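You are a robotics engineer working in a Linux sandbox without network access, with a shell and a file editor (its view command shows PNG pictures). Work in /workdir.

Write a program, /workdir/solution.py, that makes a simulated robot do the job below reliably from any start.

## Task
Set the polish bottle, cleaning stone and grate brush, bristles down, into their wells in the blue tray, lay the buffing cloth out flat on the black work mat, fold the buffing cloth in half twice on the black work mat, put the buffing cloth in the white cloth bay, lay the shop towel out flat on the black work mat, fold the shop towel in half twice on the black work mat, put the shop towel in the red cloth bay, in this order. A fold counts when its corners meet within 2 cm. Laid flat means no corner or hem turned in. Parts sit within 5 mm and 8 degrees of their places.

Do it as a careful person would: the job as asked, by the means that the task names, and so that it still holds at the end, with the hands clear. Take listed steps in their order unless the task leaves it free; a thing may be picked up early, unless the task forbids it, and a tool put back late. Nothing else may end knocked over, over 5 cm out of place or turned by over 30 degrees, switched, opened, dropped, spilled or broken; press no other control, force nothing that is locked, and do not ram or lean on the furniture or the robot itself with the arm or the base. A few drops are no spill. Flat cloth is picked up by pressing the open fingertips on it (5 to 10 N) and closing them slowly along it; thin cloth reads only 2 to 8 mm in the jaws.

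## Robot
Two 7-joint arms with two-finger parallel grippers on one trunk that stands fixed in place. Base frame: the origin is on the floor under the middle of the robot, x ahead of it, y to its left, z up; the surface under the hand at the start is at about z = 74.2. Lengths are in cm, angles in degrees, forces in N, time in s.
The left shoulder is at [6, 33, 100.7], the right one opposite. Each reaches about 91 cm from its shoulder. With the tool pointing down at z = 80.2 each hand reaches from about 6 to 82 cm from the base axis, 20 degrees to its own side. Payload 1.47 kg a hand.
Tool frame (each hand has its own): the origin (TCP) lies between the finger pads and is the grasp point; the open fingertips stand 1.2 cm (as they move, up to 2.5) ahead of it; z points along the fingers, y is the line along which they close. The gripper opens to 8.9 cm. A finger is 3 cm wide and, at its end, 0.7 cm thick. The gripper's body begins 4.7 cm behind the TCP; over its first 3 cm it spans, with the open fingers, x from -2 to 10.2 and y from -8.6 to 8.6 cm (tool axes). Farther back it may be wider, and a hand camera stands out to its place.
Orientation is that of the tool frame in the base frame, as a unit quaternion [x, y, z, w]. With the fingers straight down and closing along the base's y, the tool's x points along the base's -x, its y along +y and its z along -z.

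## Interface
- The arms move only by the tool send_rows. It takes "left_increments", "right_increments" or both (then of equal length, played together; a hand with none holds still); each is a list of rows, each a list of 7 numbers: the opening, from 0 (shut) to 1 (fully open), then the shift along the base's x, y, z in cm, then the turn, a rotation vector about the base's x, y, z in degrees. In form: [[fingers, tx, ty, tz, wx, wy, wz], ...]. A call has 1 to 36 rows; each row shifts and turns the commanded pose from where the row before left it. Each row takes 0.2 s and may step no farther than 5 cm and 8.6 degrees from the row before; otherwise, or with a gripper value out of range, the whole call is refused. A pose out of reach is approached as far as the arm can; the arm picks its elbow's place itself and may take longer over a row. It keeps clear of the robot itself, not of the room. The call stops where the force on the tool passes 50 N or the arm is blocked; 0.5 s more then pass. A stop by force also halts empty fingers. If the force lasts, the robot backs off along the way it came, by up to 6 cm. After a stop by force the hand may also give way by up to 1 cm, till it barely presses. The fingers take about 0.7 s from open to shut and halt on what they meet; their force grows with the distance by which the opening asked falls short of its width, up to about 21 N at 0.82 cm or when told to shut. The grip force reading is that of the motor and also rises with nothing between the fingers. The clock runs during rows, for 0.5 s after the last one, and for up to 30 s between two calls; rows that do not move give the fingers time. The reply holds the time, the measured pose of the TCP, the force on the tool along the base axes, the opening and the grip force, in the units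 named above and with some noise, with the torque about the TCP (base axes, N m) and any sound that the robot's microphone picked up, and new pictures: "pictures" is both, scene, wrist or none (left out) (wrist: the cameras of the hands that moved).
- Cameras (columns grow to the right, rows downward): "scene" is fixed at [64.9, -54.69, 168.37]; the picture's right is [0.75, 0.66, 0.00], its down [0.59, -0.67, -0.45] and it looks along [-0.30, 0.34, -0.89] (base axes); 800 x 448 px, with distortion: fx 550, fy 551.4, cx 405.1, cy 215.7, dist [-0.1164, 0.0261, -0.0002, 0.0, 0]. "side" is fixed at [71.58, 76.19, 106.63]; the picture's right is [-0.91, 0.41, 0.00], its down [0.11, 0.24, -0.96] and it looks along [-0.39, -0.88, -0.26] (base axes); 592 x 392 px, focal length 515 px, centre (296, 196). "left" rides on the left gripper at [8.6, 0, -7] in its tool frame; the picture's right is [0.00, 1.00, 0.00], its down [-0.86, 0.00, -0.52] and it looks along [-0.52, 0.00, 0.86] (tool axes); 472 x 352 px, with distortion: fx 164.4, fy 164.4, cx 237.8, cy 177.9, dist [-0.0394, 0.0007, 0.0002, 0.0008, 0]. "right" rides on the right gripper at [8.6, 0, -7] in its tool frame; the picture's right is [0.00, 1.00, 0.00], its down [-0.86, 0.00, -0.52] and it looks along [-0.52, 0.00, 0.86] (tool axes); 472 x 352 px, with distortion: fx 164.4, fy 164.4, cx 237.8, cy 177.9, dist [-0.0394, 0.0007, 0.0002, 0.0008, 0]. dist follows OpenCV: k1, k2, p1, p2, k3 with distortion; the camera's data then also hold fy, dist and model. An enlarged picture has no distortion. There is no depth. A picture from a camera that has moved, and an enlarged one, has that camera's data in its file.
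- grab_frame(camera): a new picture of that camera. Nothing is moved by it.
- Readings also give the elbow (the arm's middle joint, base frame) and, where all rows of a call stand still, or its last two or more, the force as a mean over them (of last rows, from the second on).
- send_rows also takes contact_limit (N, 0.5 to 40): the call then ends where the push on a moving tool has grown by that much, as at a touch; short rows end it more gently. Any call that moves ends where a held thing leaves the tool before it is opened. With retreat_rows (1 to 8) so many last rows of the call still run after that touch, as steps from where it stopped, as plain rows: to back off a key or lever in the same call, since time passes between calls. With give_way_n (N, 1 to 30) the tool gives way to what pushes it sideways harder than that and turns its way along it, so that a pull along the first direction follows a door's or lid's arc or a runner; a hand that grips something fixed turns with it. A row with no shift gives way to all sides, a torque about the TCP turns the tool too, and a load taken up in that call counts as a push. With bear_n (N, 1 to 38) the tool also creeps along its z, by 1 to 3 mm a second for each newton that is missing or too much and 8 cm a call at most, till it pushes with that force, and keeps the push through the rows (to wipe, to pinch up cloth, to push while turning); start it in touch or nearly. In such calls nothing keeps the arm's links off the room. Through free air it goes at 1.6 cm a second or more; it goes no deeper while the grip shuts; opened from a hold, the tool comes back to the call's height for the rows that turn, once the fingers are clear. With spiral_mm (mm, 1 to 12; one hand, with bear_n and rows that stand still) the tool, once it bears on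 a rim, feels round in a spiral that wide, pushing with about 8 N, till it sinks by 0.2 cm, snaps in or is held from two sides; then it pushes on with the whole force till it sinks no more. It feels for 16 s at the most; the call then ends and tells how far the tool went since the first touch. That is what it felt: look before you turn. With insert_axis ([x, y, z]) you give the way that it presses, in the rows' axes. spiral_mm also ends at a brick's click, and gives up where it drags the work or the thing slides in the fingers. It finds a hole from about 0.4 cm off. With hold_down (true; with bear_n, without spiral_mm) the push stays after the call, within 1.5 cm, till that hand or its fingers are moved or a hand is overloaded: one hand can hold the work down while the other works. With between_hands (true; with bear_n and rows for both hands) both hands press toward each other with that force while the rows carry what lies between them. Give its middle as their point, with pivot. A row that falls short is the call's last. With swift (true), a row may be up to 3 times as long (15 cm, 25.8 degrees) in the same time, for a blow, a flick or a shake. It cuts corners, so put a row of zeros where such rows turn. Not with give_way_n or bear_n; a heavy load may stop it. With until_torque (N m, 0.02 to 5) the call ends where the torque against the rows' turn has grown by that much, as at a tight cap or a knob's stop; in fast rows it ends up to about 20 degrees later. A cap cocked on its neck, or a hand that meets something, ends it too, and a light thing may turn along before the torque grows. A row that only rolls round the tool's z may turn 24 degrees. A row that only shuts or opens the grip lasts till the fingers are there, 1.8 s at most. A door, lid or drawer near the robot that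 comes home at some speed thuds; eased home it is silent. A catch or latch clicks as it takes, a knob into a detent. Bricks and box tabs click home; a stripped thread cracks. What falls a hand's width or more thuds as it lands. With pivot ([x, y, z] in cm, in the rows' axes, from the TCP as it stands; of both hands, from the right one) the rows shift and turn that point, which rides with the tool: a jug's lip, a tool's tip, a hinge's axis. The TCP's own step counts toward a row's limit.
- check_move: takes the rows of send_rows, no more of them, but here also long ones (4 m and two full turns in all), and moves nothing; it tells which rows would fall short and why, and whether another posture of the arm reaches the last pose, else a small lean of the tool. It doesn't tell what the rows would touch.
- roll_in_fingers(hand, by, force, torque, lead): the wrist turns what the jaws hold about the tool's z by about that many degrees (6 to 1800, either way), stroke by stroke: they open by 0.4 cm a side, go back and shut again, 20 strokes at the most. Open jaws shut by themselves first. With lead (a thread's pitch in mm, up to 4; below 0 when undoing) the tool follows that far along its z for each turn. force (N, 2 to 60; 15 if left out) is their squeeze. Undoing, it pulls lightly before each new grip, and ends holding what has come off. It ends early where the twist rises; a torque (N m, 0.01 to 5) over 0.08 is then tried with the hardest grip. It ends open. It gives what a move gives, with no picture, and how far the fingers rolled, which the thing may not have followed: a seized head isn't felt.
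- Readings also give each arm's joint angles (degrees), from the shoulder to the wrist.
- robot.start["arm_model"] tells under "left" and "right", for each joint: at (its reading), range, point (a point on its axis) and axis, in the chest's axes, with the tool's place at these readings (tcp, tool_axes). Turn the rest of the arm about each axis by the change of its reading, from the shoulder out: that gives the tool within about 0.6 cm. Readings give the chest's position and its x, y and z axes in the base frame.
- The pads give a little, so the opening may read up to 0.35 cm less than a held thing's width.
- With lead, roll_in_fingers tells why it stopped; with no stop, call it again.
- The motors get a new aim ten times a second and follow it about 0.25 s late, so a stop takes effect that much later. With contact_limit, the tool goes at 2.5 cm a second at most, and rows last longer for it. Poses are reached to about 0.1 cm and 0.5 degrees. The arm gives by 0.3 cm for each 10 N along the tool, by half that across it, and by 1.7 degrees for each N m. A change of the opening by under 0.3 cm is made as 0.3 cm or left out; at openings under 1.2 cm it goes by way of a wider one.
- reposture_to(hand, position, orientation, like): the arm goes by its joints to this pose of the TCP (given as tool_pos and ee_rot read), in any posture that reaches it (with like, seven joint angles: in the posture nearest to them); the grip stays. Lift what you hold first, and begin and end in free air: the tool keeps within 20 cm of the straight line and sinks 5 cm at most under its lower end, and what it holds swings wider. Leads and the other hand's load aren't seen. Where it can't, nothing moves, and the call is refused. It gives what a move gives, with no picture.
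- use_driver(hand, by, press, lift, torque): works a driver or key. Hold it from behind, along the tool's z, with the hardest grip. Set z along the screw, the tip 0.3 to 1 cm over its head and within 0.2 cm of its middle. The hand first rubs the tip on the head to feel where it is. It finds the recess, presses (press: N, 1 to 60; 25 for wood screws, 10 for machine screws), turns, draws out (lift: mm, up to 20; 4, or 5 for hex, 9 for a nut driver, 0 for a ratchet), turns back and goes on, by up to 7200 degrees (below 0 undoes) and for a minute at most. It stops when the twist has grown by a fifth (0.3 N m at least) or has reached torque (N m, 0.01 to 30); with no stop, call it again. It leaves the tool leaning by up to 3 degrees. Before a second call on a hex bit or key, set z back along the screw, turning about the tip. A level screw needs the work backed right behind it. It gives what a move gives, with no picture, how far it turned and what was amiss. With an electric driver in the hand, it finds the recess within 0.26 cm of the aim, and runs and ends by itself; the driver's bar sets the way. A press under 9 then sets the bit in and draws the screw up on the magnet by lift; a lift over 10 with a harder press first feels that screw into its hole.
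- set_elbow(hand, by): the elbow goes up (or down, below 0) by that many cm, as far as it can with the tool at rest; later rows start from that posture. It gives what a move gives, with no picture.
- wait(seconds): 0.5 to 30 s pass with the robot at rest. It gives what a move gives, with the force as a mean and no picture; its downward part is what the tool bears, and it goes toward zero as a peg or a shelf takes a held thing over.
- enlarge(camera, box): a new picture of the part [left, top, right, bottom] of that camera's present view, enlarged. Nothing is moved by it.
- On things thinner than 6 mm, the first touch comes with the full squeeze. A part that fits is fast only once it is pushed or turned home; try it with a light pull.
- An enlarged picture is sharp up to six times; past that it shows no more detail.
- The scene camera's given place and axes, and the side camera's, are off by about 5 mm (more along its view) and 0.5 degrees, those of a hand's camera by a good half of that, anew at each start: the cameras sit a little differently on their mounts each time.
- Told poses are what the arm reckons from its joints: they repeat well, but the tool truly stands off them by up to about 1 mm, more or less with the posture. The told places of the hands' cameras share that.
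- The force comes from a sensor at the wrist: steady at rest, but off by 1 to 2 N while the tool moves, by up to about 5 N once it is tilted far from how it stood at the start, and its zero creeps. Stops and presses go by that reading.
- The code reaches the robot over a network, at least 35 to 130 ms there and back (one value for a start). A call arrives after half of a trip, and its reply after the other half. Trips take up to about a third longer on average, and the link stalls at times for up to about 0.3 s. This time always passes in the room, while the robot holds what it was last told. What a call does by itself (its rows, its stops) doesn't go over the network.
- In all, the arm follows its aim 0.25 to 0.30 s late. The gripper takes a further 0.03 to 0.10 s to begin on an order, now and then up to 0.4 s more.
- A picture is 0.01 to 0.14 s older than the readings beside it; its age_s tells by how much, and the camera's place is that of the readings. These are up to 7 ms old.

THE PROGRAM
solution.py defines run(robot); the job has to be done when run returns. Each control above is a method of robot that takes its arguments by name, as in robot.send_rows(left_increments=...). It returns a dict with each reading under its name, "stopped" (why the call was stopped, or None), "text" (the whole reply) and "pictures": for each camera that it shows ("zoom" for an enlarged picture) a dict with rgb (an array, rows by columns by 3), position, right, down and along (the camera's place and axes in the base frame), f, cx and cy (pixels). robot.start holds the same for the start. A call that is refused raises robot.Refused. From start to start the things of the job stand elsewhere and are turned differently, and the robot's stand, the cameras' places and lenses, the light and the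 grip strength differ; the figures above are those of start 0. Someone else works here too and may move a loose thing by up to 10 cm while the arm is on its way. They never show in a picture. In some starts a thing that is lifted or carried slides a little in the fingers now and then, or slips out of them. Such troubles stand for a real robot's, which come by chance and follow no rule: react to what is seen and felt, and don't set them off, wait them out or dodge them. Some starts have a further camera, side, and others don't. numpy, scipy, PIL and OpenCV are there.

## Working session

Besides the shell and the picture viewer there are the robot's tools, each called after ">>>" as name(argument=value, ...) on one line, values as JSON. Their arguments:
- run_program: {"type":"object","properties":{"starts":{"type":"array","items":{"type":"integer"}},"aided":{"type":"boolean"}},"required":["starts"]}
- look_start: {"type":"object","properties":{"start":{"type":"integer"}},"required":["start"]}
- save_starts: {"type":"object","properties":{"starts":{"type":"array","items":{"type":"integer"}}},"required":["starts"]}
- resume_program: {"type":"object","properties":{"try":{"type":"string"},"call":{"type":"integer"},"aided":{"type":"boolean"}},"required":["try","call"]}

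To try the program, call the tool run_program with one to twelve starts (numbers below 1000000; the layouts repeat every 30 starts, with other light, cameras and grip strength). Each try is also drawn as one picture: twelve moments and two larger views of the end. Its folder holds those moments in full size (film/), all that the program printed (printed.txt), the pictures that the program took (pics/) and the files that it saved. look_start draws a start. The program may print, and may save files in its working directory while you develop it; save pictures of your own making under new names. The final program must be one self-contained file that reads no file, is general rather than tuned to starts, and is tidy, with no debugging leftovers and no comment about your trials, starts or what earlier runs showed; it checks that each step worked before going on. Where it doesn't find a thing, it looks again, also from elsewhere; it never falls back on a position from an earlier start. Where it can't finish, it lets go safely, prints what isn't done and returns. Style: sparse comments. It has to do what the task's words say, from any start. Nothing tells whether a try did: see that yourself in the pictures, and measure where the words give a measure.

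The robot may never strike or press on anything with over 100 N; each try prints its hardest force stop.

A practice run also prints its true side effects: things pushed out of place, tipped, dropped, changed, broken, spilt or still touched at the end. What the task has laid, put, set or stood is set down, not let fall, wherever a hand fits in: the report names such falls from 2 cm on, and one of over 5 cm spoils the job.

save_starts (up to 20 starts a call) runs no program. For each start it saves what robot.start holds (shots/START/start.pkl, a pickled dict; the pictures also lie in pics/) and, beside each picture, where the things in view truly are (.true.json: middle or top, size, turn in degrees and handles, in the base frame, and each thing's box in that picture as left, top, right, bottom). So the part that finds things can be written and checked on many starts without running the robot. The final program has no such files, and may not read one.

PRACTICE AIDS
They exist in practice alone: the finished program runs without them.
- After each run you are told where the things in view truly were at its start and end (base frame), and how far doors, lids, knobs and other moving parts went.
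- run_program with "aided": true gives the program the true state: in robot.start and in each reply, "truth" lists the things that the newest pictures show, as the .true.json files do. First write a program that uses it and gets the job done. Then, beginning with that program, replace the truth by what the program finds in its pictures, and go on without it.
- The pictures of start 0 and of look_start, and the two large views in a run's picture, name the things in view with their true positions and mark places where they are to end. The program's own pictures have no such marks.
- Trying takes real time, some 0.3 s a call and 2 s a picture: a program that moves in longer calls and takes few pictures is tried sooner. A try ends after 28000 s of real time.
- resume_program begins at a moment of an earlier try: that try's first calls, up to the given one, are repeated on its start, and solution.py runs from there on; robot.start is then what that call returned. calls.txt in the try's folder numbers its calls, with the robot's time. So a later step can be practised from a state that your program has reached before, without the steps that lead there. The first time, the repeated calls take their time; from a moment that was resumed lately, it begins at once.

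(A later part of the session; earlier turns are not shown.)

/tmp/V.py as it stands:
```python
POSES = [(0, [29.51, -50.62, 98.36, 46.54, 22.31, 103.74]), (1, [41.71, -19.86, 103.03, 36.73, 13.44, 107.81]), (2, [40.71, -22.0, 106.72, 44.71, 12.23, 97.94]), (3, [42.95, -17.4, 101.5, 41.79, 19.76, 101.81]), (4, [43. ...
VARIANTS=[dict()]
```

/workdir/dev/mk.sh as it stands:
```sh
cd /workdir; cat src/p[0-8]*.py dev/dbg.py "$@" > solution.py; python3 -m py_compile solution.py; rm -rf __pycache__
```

>>> run_program(starts=[18,19,20,21,22,23,24,25,26,27,28,29], aided=true)

```text
start 18: the program ran to its end; ended at 756 s after 451 calls; force stops 0; side effects: none; picture: runs/120_start18/film.png
truly, at the start (base frame, cm): polish bottle middle [60.8, -11.6, 80.1], turned -29.0 degrees; cleaning stone middle [53.4, 3.0, 76.3], turned 70.0 degrees; grate brush middle [44.5, -7.0, 76.1], turned 7.0 degrees; buffing cloth middle [42.0, 32.6, 74.6], its own corners [[31.5, 46.2, 74.1], [33.3, 19.6, 74.1], [51.9, 19.1, 74.1], [51.5, 45.3, 74.1]], 62% lying open; black work mat top [50.6, -1.1, 74.2], turned -90.0 degrees; white cloth bay top [41.6, -35.3, 74.3], turned -90.0 degrees; shop towel middle [68.8, 37.0, 74.9], its own corners [[59.8, 49.4, 74.1], [57.8, 23.4, 74.2], [79.8, 25.5, 74.1], [78.1, 51.2, 74.1]], 60% lying open; red cloth bay top [59.6, -35.3, 74.3], turned -90.0 degrees; care kit tray middle [50.6, -32.1, 75.5], turned -90.0 degrees
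truly, at the end (base frame, cm): polish bottle middle [37.5, -22.4, 80.3], turned -30.0 degrees; cleaning stone middle [46.3, -22.5, 76.5], turned 90.0 degrees; grate brush middle [59.7, -22.7, 76.3], turned -91.0 degrees; buffing cloth middle [40.8, -34.5, 74.9], its own corners [[34.1, -27.7, 74.5], [34.5, -28.1, 76.1], [35.5, -26.7, 75.4], [34.9, -27.8, 74.6]], 26% lying open; black work mat top [50.6, -1.1, 74.2], turned -90.0 degrees; white cloth bay top [41.2, -35.3, 74.3], turned -90.0 degrees; shop towel middle [60.6, -37.7, 74.9], its own corners [[65.9, -29.8, 74.5], [67.9, -32.4, 74.9], [67.8, -32.0, 74.7], [67.9, -32.6, 74.6]], 27% lying open; red cloth bay top [59.2, -35.4, 74.3], turned -90.0 degrees; care kit tray middle [50.2, -32.1, 75.5], turned -90.0 degrees
grate brush: stopped in row 10 (right hand): the held thing left the tool; the commanded pose is now the measu
grate brush: stopped in row 13 (right hand): the held thing left the tool; the commanded pose is now the measu
shop towel: not all layers of the crease are in the fingers

start 19: the program ran to its end; ended at 740 s after 429 calls; force stops 1, the hardest at 50 N; side effects: none; picture: runs/120_start19/film.png
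truly, at the start (base frame, cm): polish bottle middle [31.0, -11.6, 80.1], turned 88.0 degrees; cleaning stone middle [50.3, -13.2, 76.3], turned -27.0 degrees; grate brush middle [39.0, 0.7, 76.1], turned 28.0 degrees; buffing cloth middle [32.0, 27.6, 74.6], its own corners [[21.5, 41.2, 74.1], [23.3, 14.6, 74.1], [41.9, 14.1, 74.1], [41.5, 40.3, 74.1]], 62% lying open; black work mat top [40.6, -6.1, 74.2], turned -90.0 degrees; white cloth bay top [31.6, -40.3, 74.3], turned -90.0 degrees; shop towel middle [55.8, 28.9, 74.8], its own corners [[48.4, 42.2, 74.1], [43.6, 16.5, 74.2], [65.8, 16.5, 74.1], [66.6, 42.2, 74.1]], 60% lying open; red cloth bay top [49.6, -40.3, 74.3], turned -90.0 degrees; care kit tray middle [40.6, -37.1, 75.5], turned -90.0 degrees
truly, at the end (base frame, cm): polish bottle middle [27.6, -27.4, 80.3], turned 88.0 degrees; cleaning stone middle [36.3, -27.5, 76.5], turned -90.0 degrees; grate brush middle [49.8, -27.5, 76.3], turned 90.0 degrees; buffing cloth middle [30.8, -38.9, 74.9], its own corners [[23.0, -34.0, 74.5], [23.9, -33.0, 76.0], [23.9, -32.1, 75.6], [24.7, -32.7, 74.5]], 27% lying open; black work mat top [40.6, -6.1, 74.2], turned -90.0 degrees; white cloth bay top [31.3, -40.2, 74.3], turned -90.0 degrees; shop towel middle [50.5, -39.3, 75.3], its own corners [[55.5, -31.5, 74.5], [56.5, -32.4, 76.1], [55.9, -34.3, 75.1], [57.7, -32.2, 75.4]], 26% lying open; red cloth bay top [49.3, -40.3, 74.3], turned -90.0 degrees; care kit tray middle [40.3, -37.1, 75.5], turned -90.0 degrees; polish carton middle [80.2, 39.1, 80.5], turned -88.0 degrees
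shop towel: stopped in row 9 (left hand): the force on the tool passed its limit at 50 N (the readings are fro

start 20: the program ran to its end; ended at 1073 s after 603 calls; force stops 1, the hardest at 50 N; side effects: none; picture: runs/120_start20/film.png
truly, at the start (base frame, cm): polish bottle middle [32.5, -13.7, 80.1], turned -112.0 degrees; cleaning stone middle [52.8, -9.1, 76.3], turned -90.0 degrees; grate brush middle [44.1, -17.9, 76.1], turned -9.0 degrees; buffing cloth middle [29.0, 28.2, 74.5], its own corners [[18.3, 41.8, 74.1], [21.2, 14.8, 74.1], [39.0, 14.7, 74.1], [38.6, 40.8, 74.1]], 63% lying open; black work mat top [40.6, -11.1, 74.2], turned -90.0 degrees; white cloth bay top [31.6, -45.3, 74.3], turned -90.0 degrees; shop towel middle [55.9, 24.6, 74.8], its own corners [[52.4, 39.4, 74.1], [40.7, 15.8, 74.2], [62.0, 9.8, 74.1], [69.9, 34.3, 74.1]], 61% lying open; red cloth bay top [49.6, -45.3, 74.3], turned -90.0 degrees; care kit tray middle [40.6, -42.1, 75.5], turned -90.0 degrees
truly, at the end (base frame, cm): polish bottle middle [28.2, -32.6, 80.3], turned -111.0 degrees; cleaning stone middle [36.9, -32.4, 76.5], turned -90.0 degrees; grate brush middle [50.3, -32.4, 76.3], turned -90.0 degrees; buffing cloth middle [30.9, -45.4, 74.9], its own corners [[24.5, -38.6, 74.5], [23.4, -40.0, 75.9], [24.8, -37.9, 75.5], [25.0, -38.9, 74.6]], 27% lying open; black work mat top [40.6, -11.1, 74.2], turned -90.0 degrees; white cloth bay top [31.9, -45.4, 74.3], turned -90.0 degrees; shop towel middle [51.7, -7.5, 74.9], its own corners [[40.7, 2.1, 74.4], [48.8, -23.9, 74.3], [43.0, -15.4, 74.8], [54.3, 7.2, 76.4]], 47% lying open; care kit tray middle [40.9, -42.1, 75.5], turned -90.0 degrees; polish carton middle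 [82.2, 34.3, 80.5], turned -90.0 degrees
shop towel: stopped in row 3 (left hand): the force on the tool passed its limit at 50 N (the readings are fro
shop towel: the cloth is not where it was
shop towel: the cloth is not where it was

start 21: the program ran to its end; ended at 662 s after 383 calls; force stops 0; side effects: none; picture: runs/120_start21/film.png
truly, at the start (base frame, cm): polish bottle middle [62.5, -12.2, 80.1], turned 32.0 degrees; cleaning stone middle [56.0, 1.0, 76.3], turned 112.0 degrees; grate brush middle [46.2, -2.8, 76.1], turned -169.0 degrees; buffing cloth middle [42.0, 32.6, 74.6], its own corners [[31.5, 46.2, 74.1], [33.3, 19.6, 74.1], [51.9, 19.1, 74.1], [51.5, 45.3, 74.1]], 62% lying open; black work mat top [50.6, -1.1, 74.2], turned -90.0 degrees; white cloth bay top [41.6, -35.3, 74.3], turned -90.0 degrees; shop towel middle [69.0, 35.4, 74.8], its own corners [[60.7, 48.2, 74.1], [57.6, 22.3, 74.2], [79.6, 23.5, 74.1], [79.0, 49.2, 74.1]], 61% lying open; red cloth bay top [59.6, -35.3, 74.3], turned -90.0 degrees; care kit tray middle [50.6, -32.1, 75.5], turned -90.0 degrees
truly, at the end (base frame, cm): polish bottle middle [38.0, -22.5, 80.3], turned 32.0 degrees; cleaning stone middle [46.6, -22.5, 76.5], turned 90.0 degrees; grate brush middle [60.1, -22.6, 76.3], turned -90.0 degrees; buffing cloth middle [40.6, -35.7, 74.9], its own corners [[33.9, -29.8, 74.5], [32.9, -32.3, 75.9], [32.9, -31.5, 75.8], [34.2, -30.0, 74.8]], 27% lying open; black work mat top [50.6, -1.1, 74.2], turned -90.0 degrees; white cloth bay top [41.7, -35.3, 74.3], turned -90.0 degrees; shop towel middle [60.7, -34.6, 75.1], its own corners [[67.1, -41.4, 74.5], [66.5, -41.2, 74.9], [67.6, -41.4, 74.6], [67.7, -40.1,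 74.7]], 26% lying open; red cloth bay top [59.7, -35.3, 74.3], turned -90.0 degrees; care kit tray middle [50.7, -32.1, 75.5], turned -90.0 degrees

start 22: the program ran to its end; ended at 736 s after 429 calls; force stops 0; side effects: none; picture: runs/120_start22/film.png
truly, at the start (base frame, cm): polish bottle middle [54.6, -10.7, 80.1], turned -86.0 degrees; cleaning stone middle [46.2, -8.1, 76.3], turned 39.0 degrees; grate brush middle [62.7, -10.3, 76.1], turned 23.0 degrees; buffing cloth middle [42.0, 22.6, 74.6], its own corners [[31.5, 36.2, 74.1], [33.3, 9.6, 74.1], [51.9, 9.1, 74.1], [51.5, 35.3, 74.1]], 62% lying open; black work mat top [50.6, -11.1, 74.2], turned -90.0 degrees; white cloth bay top [41.6, -45.3, 74.3], turned -90.0 degrees; shop towel middle [69.3, 26.1, 74.8], its own corners [[62.6, 39.7, 74.1], [56.3, 14.5, 74.1], [78.6, 12.9, 74.1], [80.9, 38.5, 74.1]], 60% lying open; red cloth bay top [59.6, -45.3, 74.3], turned -90.0 degrees; care kit tray middle [50.6, -42.1, 75.5], turned -90.0 degrees
truly, at the end (base frame, cm): polish bottle middle [37.8, -32.5, 80.3], turned -86.0 degrees; cleaning stone middle [46.5, -32.6, 76.5], turned 90.0 degrees; grate brush middle [59.9, -32.7, 76.3], turned 90.0 degrees; buffing cloth middle [40.6, -44.8, 75.0], its own corners [[33.9, -38.6, 74.5], [32.8, -40.6, 76.6], [32.9, -39.8, 74.6], [34.7, -38.5, 74.7]], 27% lying open; black work mat top [50.6, -11.1, 74.2], turned -90.0 degrees; white cloth bay top [41.5, -45.3, 74.3], turned -90.0 degrees; shop towel middle [60.8, -46.2, 75.2], its own corners [[67.1, -40.0, 74.5], [68.2, -41.6, 74.9], [68.2, -41.5, 74.8], [68.2, -42.3, 76.0]], 25% lying open; red cloth bay top [59.5, -45.4, 74.3], turned -90.0 degrees; care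 kit tray middle [50.5, -42.2, 75.5], turned -90.0 degrees
shop towel: a layer has stayed on the mat

start 23: the program ran to its end; ended at 700 s after 400 calls; force stops 0; side effects: none; picture: runs/120_start23/film.png
truly, at the start (base frame, cm): polish bottle middle [57.7, -10.5, 80.1], turned -107.0 degrees; cleaning stone middle [68.7, -6.2, 76.3], turned -88.0 degrees; grate brush middle [51.8, 2.1, 76.1], turned -63.0 degrees; buffing cloth middle [39.5, 35.1, 74.5], its own corners [[28.4, 48.1, 74.1], [31.2, 21.7, 74.1], [50.0, 22.0, 74.1], [48.5, 48.1, 74.1]], 63% lying open; black work mat top [50.6, -1.1, 74.2], turned -90.0 degrees; white cloth bay top [41.6, -35.3, 74.3], turned -90.0 degrees; shop towel middle [69.5, 34.4, 74.9], its own corners [[60.4, 46.6, 74.1], [58.9, 20.5, 74.1], [81.0, 23.3, 74.1], [78.6, 48.8, 74.1]], 61% lying open; red cloth bay top [59.6, -35.3, 74.3], turned -90.0 degrees; care kit tray middle [50.6, -32.1, 75.5], turned -90.0 degrees
truly, at the end (base frame, cm): polish bottle middle [37.7, -22.4, 80.3], turned -107.0 degrees; cleaning stone middle [46.4, -22.5, 76.5], turned -91.0 degrees; grate brush middle [59.9, -22.6, 76.3], turned -91.0 degrees; buffing cloth middle [40.3, -35.0, 74.8], its own corners [[33.5, -28.8, 74.5], [33.5, -29.2, 75.9], [32.6, -29.0, 75.0], [34.1, -28.8, 74.9]], 28% lying open; black work mat top [50.6, -1.1, 74.2], turned -90.0 degrees; white cloth bay top [41.3, -35.3, 74.3], turned -90.0 degrees; shop towel middle [61.1, -35.7, 75.2], its own corners [[65.7, -28.5, 74.5], [67.6, -29.1, 74.9], [67.6, -29.9, 74.7], [68.1, -29.0, 75.3]], 27% lying open; red cloth bay top [59.3, -35.4, 74.3], turned -90.0 degrees; care kit tray middle [50.3, -32.1, 75.5], turned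 -90.0 degrees
shop towel: a layer has stayed on the mat

start 24: the program ran to its end; ended at 629 s after 356 calls; force stops 0; side effects: none; picture: runs/120_start24/film.png
truly, at the start (base frame, cm): polish bottle middle [36.1, 5.9, 80.1], turned 48.0 degrees; cleaning stone middle [48.1, -5.8, 76.3], turned 88.0 degrees; grate brush middle [60.6, 3.6, 76.1], turned 111.0 degrees; buffing cloth middle [34.9, 32.6, 74.5], its own corners [[23.6, 45.5, 74.2], [26.7, 19.4, 74.1], [44.9, 19.2, 74.1], [44.4, 45.3, 74.1]], 64% lying open; black work mat top [45.6, -1.1, 74.2], turned -90.0 degrees; white cloth bay top [36.6, -35.3, 74.3], turned -90.0 degrees; shop towel middle [59.6, 34.7, 74.9], its own corners [[53.2, 48.5, 74.1], [46.5, 23.1, 74.1], [68.6, 21.4, 74.1], [71.3, 47.1, 74.1]], 61% lying open; red cloth bay top [54.6, -35.3, 74.3], turned -90.0 degrees; care kit tray middle [45.6, -32.1, 75.5], turned -90.0 degrees
truly, at the end (base frame, cm): polish bottle middle [32.9, -22.5, 80.3], turned 48.0 degrees; cleaning stone middle [41.5, -22.5, 76.5], turned 90.0 degrees; grate brush middle [55.1, -22.6, 76.3], turned 90.0 degrees; buffing cloth middle [36.1, -35.3, 74.8], its own corners [[29.6, -28.7, 74.7], [29.9, -28.9, 75.9], [30.5, -27.2, 75.5], [30.7, -28.2, 74.6]], 27% lying open; black work mat top [45.6, -1.1, 74.2], turned -90.0 degrees; white cloth bay top [36.5, -35.3, 74.3], turned -90.0 degrees; shop towel middle [54.9, -35.1, 74.9], its own corners [[61.8, -41.8, 74.5], [61.6, -40.8, 75.2], [61.7, -41.7, 74.7], [61.1, -42.1, 74.8]], 27% lying open; red cloth bay top [54.5, -35.4, 74.3], turned -90.0 degrees; care kit tray middle [45.6, -32.1, 75.5], turned -90.0 degrees

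start 25: the program ran to its end; ended at 712 s after 396 calls; force stops 0; side effects: none; picture: runs/120_start25/film.png
truly, at the start (base frame, cm): polish bottle middle [65.7, 0.3, 80.1], turned -38.0 degrees; cleaning stone middle [46.4, -8.0, 76.3], turned -36.0 degrees; grate brush middle [61.6, -13.2, 76.1], turned -60.0 degrees; buffing cloth middle [47.0, 32.6, 74.6], its own corners [[36.5, 46.2, 74.1], [38.3, 19.6, 74.1], [56.9, 19.1, 74.1], [56.5, 45.3, 74.1]], 62% lying open; black work mat top [55.6, -1.1, 74.2], turned -90.0 degrees; white cloth bay top [46.6, -35.3, 74.3], turned -90.0 degrees; shop towel middle [72.1, 36.2, 74.9], its own corners [[63.5, 48.8, 74.1], [61.0, 22.6, 74.2], [83.1, 24.6, 74.1], [81.7, 50.3, 74.1]], 61% lying open; red cloth bay top [64.6, -35.3, 74.3], turned -90.0 degrees; care kit tray middle [55.6, -32.1, 75.5], turned -90.0 degrees
truly, at the end (base frame, cm): polish bottle middle [42.8, -22.5, 80.3], turned -39.0 degrees; cleaning stone middle [51.7, -22.6, 76.5], turned -90.0 degrees; grate brush middle [65.1, -22.6, 76.3], turned -90.0 degrees; buffing cloth middle [46.5, -34.9, 74.9], its own corners [[39.1, -29.1, 74.5], [39.1, -30.0, 76.4], [39.0, -28.6, 75.5], [40.0, -29.1, 74.6]], 27% lying open; black work mat top [55.6, -1.1, 74.2], turned -90.0 degrees; white cloth bay top [46.7, -35.3, 74.3], turned -90.0 degrees; shop towel middle [64.9, -35.7, 75.0], its own corners [[72.3, -41.7, 74.5], [72.0, -41.5, 75.0], [71.5, -42.7, 74.6], [71.9, -41.8, 74.7]], 27% lying open; red cloth bay top [64.7, -35.4, 74.3], turned -90.0 degrees; care kit tray middle [55.7, -32.2, 75.5], turned -90.0 degrees

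start 26: the program ran to its end; ended at 671 s after 368 calls; force stops 0; side effects: none; picture: runs/120_start26/film.png
truly, at the start (base frame, cm): polish bottle middle [43.4, -9.6, 80.1], turned 159.0 degrees; cleaning stone middle [39.0, -1.4, 76.3], turned -54.0 degrees; grate brush middle [51.3, 2.6, 76.1], turned -150.0 degrees; buffing cloth middle [29.6, 38.1, 74.6], its own corners [[18.9, 51.5, 74.1], [20.8, 25.2, 74.1], [39.6, 24.6, 74.1], [39.2, 50.8, 74.1]], 63% lying open; black work mat top [40.6, -1.1, 74.2], turned -90.0 degrees; white cloth bay top [31.6, -35.3, 74.3], turned -90.0 degrees; shop towel middle [57.1, 36.4, 74.8], its own corners [[51.2, 50.4, 74.1], [43.6, 25.3, 74.2], [65.5, 22.8, 74.1], [69.2, 48.4, 74.1]], 61% lying open; red cloth bay top [49.6, -35.3, 74.3], turned -90.0 degrees; care kit tray middle [40.6, -32.1, 75.5], turned -90.0 degrees
truly, at the end (base frame, cm): polish bottle middle [27.8, -22.5, 80.3], turned 159.0 degrees; cleaning stone middle [36.6, -22.4, 76.5], turned -90.0 degrees; grate brush middle [50.0, -22.5, 76.3], turned -90.0 degrees; buffing cloth middle [30.5, -34.9, 75.0], its own corners [[23.3, -29.0, 74.5], [23.1, -32.0, 77.7], [23.2, -31.3, 77.2], [24.6, -29.0, 74.9]], 27% lying open; black work mat top [40.6, -1.1, 74.2], turned -90.0 degrees; white cloth bay top [31.5, -35.3, 74.3], turned -90.0 degrees; shop towel middle [49.9, -35.6, 74.9], its own corners [[56.3, -42.2, 74.5], [56.2, -42.2, 75.0], [56.3, -42.4, 74.7], [56.1, -42.6, 74.6]], 27% lying open; red cloth bay top [49.5, -35.4, 74.3], turned -90.0 degrees; care kit tray middle [40.5, -32.1, 75.5], turned -90.0 degrees; polish carton middle [80.2, 44.1, 80.5], turned -88.0 degrees

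start 27: the program ran to its end; ended at 681 s after 383 calls; force stops 0; side effects: none; picture: runs/120_start27/film.png
truly, at the start (base frame, cm): polish bottle middle [44.6, -11.8, 80.1], turned -96.0 degrees; cleaning stone middle [37.0, -12.2, 76.3], turned -107.0 degrees; grate brush middle [40.7, 0.7, 76.1], turned -146.0 degrees; buffing cloth middle [29.5, 26.1, 74.5], its own corners [[19.1, 39.7, 74.1], [20.4, 13.4, 74.1], [39.2, 12.5, 74.1], [39.4, 38.6, 74.1]], 62% lying open; black work mat top [40.6, -6.1, 74.2], turned -90.0 degrees; white cloth bay top [31.6, -40.3, 74.3], turned -90.0 degrees; shop towel middle [54.7, 31.3, 74.8], its own corners [[46.1, 43.9, 74.1], [43.7, 17.8, 74.2], [65.6, 19.6, 74.1], [64.3, 45.4, 74.1]], 61% lying open; red cloth bay top [49.6, -40.3, 74.3], turned -90.0 degrees; care kit tray middle [40.6, -37.1, 75.5], turned -90.0 degrees
truly, at the end (base frame, cm): polish bottle middle [27.8, -27.5, 80.3], turned -100.0 degrees; cleaning stone middle [36.7, -27.5, 76.5], turned -90.0 degrees; grate brush middle [50.1, -27.5, 76.3], turned -90.0 degrees; buffing cloth middle [31.2, -39.4, 74.9], its own corners [[24.9, -46.6, 74.9], [24.3, -45.2, 75.9], [23.9, -45.2, 75.8], [24.6, -45.4, 74.6]], 26% lying open; black work mat top [40.6, -6.1, 74.2], turned -90.0 degrees; white cloth bay top [31.7, -40.3, 74.3], turned -90.0 degrees; shop towel middle [50.8, -40.6, 75.1], its own corners [[58.0, -45.7, 74.6], [58.4, -44.6, 76.2], [58.4, -44.6, 74.6], [57.8, -46.6, 74.9]], 27% lying open; red cloth bay top [49.7, -40.3, 74.3], turned -90.0 degrees; care kit tray middle [40.7, -37.1, 75.5], turned -90.0 degrees; polish carton middle [80.2, 39.1, 80.5], turned -88.0 degrees
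buffing cloth: not all layers of the crease are in the fingers

start 28: the program ran to its end; ended at 633 s after 359 calls; force stops 0; side effects: none; picture: runs/120_start28/film.png
truly, at the start (base frame, cm): polish bottle middle [55.1, -21.6, 80.1], turned -42.0 degrees; cleaning stone middle [63.4, -9.0, 76.3], turned 173.0 degrees; grate brush middle [44.8, -14.5, 76.1], turned 79.0 degrees; buffing cloth middle [39.5, 22.6, 74.6], its own corners [[29.0, 35.9, 74.1], [30.5, 9.8, 74.1], [49.3, 8.9, 74.1], [49.3, 35.1, 74.1]], 62% lying open; black work mat top [50.6, -11.1, 74.2], turned -90.0 degrees; white cloth bay top [41.6, -45.3, 74.3], turned -90.0 degrees; shop towel middle [67.2, 22.5, 74.8], its own corners [[64.6, 37.5, 74.1], [51.6, 14.6, 74.2], [72.5, 7.3, 74.1], [81.8, 31.4, 74.1]], 61% lying open; red cloth bay top [59.6, -45.3, 74.3], turned -90.0 degrees; care kit tray middle [50.6, -42.1, 75.5], turned -90.0 degrees
truly, at the end (base frame, cm): polish bottle middle [37.8, -32.5, 80.3], turned -42.0 degrees; cleaning stone middle [46.3, -32.5, 76.5], turned 90.0 degrees; grate brush middle [59.9, -32.6, 76.3], turned 90.0 degrees; buffing cloth middle [39.7, -43.4, 75.0], its own corners [[34.6, -36.8, 74.5], [33.5, -36.6, 76.3], [32.7, -36.3, 76.0], [35.2, -36.3, 74.5]], 27% lying open; black work mat top [50.6, -11.1, 74.2], turned -90.0 degrees; white cloth bay top [41.4, -45.3, 74.3], turned -90.0 degrees; shop towel middle [60.3, -47.1, 75.0], its own corners [[67.3, -52.2, 74.5], [66.7, -53.6, 75.2], [67.0, -54.2, 75.1], [66.7, -54.3, 75.0]], 27% lying open; red cloth bay top [59.4, -45.4, 74.3], turned -90.0 degrees; care kit tray middle [50.4, -42.1, 75.5], turned -90.0 degrees

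start 29: the program ran to its end; ended at 619 s after 358 calls; force stops 0; side effects: none; picture: runs/120_start29/film.png
truly, at the start (base frame, cm): polish bottle middle [38.7, -22.7, 80.1], turned -27.0 degrees; cleaning stone middle [52.2, -14.4, 76.3], turned -17.0 degrees; grate brush middle [32.1, -10.2, 76.1], turned -111.0 degrees; buffing cloth middle [30.4, 24.4, 74.6], its own corners [[19.2, 37.3, 74.1], [21.7, 11.5, 74.1], [40.7, 11.2, 74.1], [39.7, 37.3, 74.1]], 62% lying open; black work mat top [40.6, -11.1, 74.2], turned -90.0 degrees; white cloth bay top [31.6, -45.3, 74.3], turned -90.0 degrees; shop towel middle [55.7, 26.7, 74.8], its own corners [[46.0, 38.4, 74.1], [46.0, 12.2, 74.2], [67.8, 16.2, 74.1], [63.9, 41.6, 74.1]], 61% lying open; red cloth bay top [49.6, -45.3, 74.3], turned -90.0 degrees; care kit tray middle [40.6, -42.1, 75.5], turned -90.0 degrees
truly, at the end (base frame, cm): polish bottle middle [27.8, -32.4, 80.3], turned -28.0 degrees; cleaning stone middle [36.7, -32.5, 76.5], turned -90.0 degrees; grate brush middle [50.1, -32.7, 76.3], turned -90.0 degrees; buffing cloth middle [31.6, -45.2, 74.9], its own corners [[24.4, -38.8, 74.6], [25.0, -39.4, 76.0], [26.0, -37.0, 75.3], [25.5, -38.9, 74.7]], 28% lying open; black work mat top [40.6, -11.1, 74.2], turned -90.0 degrees; white cloth bay top [31.6, -45.3, 74.3], turned -90.0 degrees; shop towel middle [50.2, -45.9, 74.9], its own corners [[57.2, -51.6, 74.5], [57.4, -51.4, 74.8], [56.2, -53.8, 74.5], [56.7, -52.0, 74.6]], 28% lying open; red cloth bay top [49.6, -45.3, 74.3], turned -90.0 degrees; care kit tray middle [40.6, -42.1, 75.5], turned -90.0 degrees; polish carton middle [80.2, 34.1, 80.5], turned -88.0 degrees
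```

```bash
cd /workdir; ls src dev | head -100; wc -l src/*.py; cat dev/mv.sh
```

```text
dev:
a1.py
a2.py
a3.py
bp.py
by.py
bz.py
c0.py
ch.py
cl.py
cm.py
cr.py
crop.py
cu.py
cu2.py
cu3.py
dbg.py
e1.py
e10.py
e11.py
e12.py
e13.py
e14.py
e15.py
e16.py
e17.py
e18.py
e19.py
e2.py
e20.py
e21.py
e22.py
e23.py
e24.py
e25.py
e26.py
e27.py
e28.py
e29.py
e3.py
e4.py
e5.py
e6.py
e7.py
e8.py
e9.py
ey.py
f2.py
fc.py
fs.py
geo.py
last.sh
lb.py
le.py
le2.py
lg.sh
lib0.py
lib1.py
mk.sh
mock.py
mont.py
ms.sh
mt.py
mv.sh
ol.py
ov.py
p2_104.py
p4_104.py
p4_118.py
p5_097.py
p5_103.py
p5_116.py
p5_117.py
p6_092.py
p6_096.py
p6_097.py
p6_098.py
p6_099.py
p6_101.py
p6_103.py
p6_104.py
p6_111.py
p6_113.py
p6_115.py
p6_116.py
p6_117.py
p6_118.py
p6_hang.py
p6_old.py
pin.sh
pk.py
pv.py
q.sh
r1.py
r2.py
r2.sh
r3.py
r4.py
r5.py
r6.py
   45 src/p0_head.py
  270 src/p1_vision.py
   54 src/p2_things.py
  151 src/p3_body.py
  363 src/p4_parts.py
  163 src/p5_sheets.py
  580 src/p6_cloth.py
   20 src/p9_run.py
 1646 total
# usage: mv.sh "starts" 'python settings' -> dev build whose variants go by the order of the starts
cd /workdir; python3 - $1 > /tmp/V.py <<'G'
import sys, pickle
out = []
for i, n in enumerate(sys.argv[1:]):
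    s = pickle.load(open(f'/workdir/shots/{n}/start.pkl', 'rb')); out.append((i, list(s['right_tool_pos']) + list(s['left_tool_pos'])))
print('POSES =', out)
G
echo "$2" >> /tmp/V.py; sh dev/mk.sh ${3:-dev/r8.py} /tmp/V.py
```

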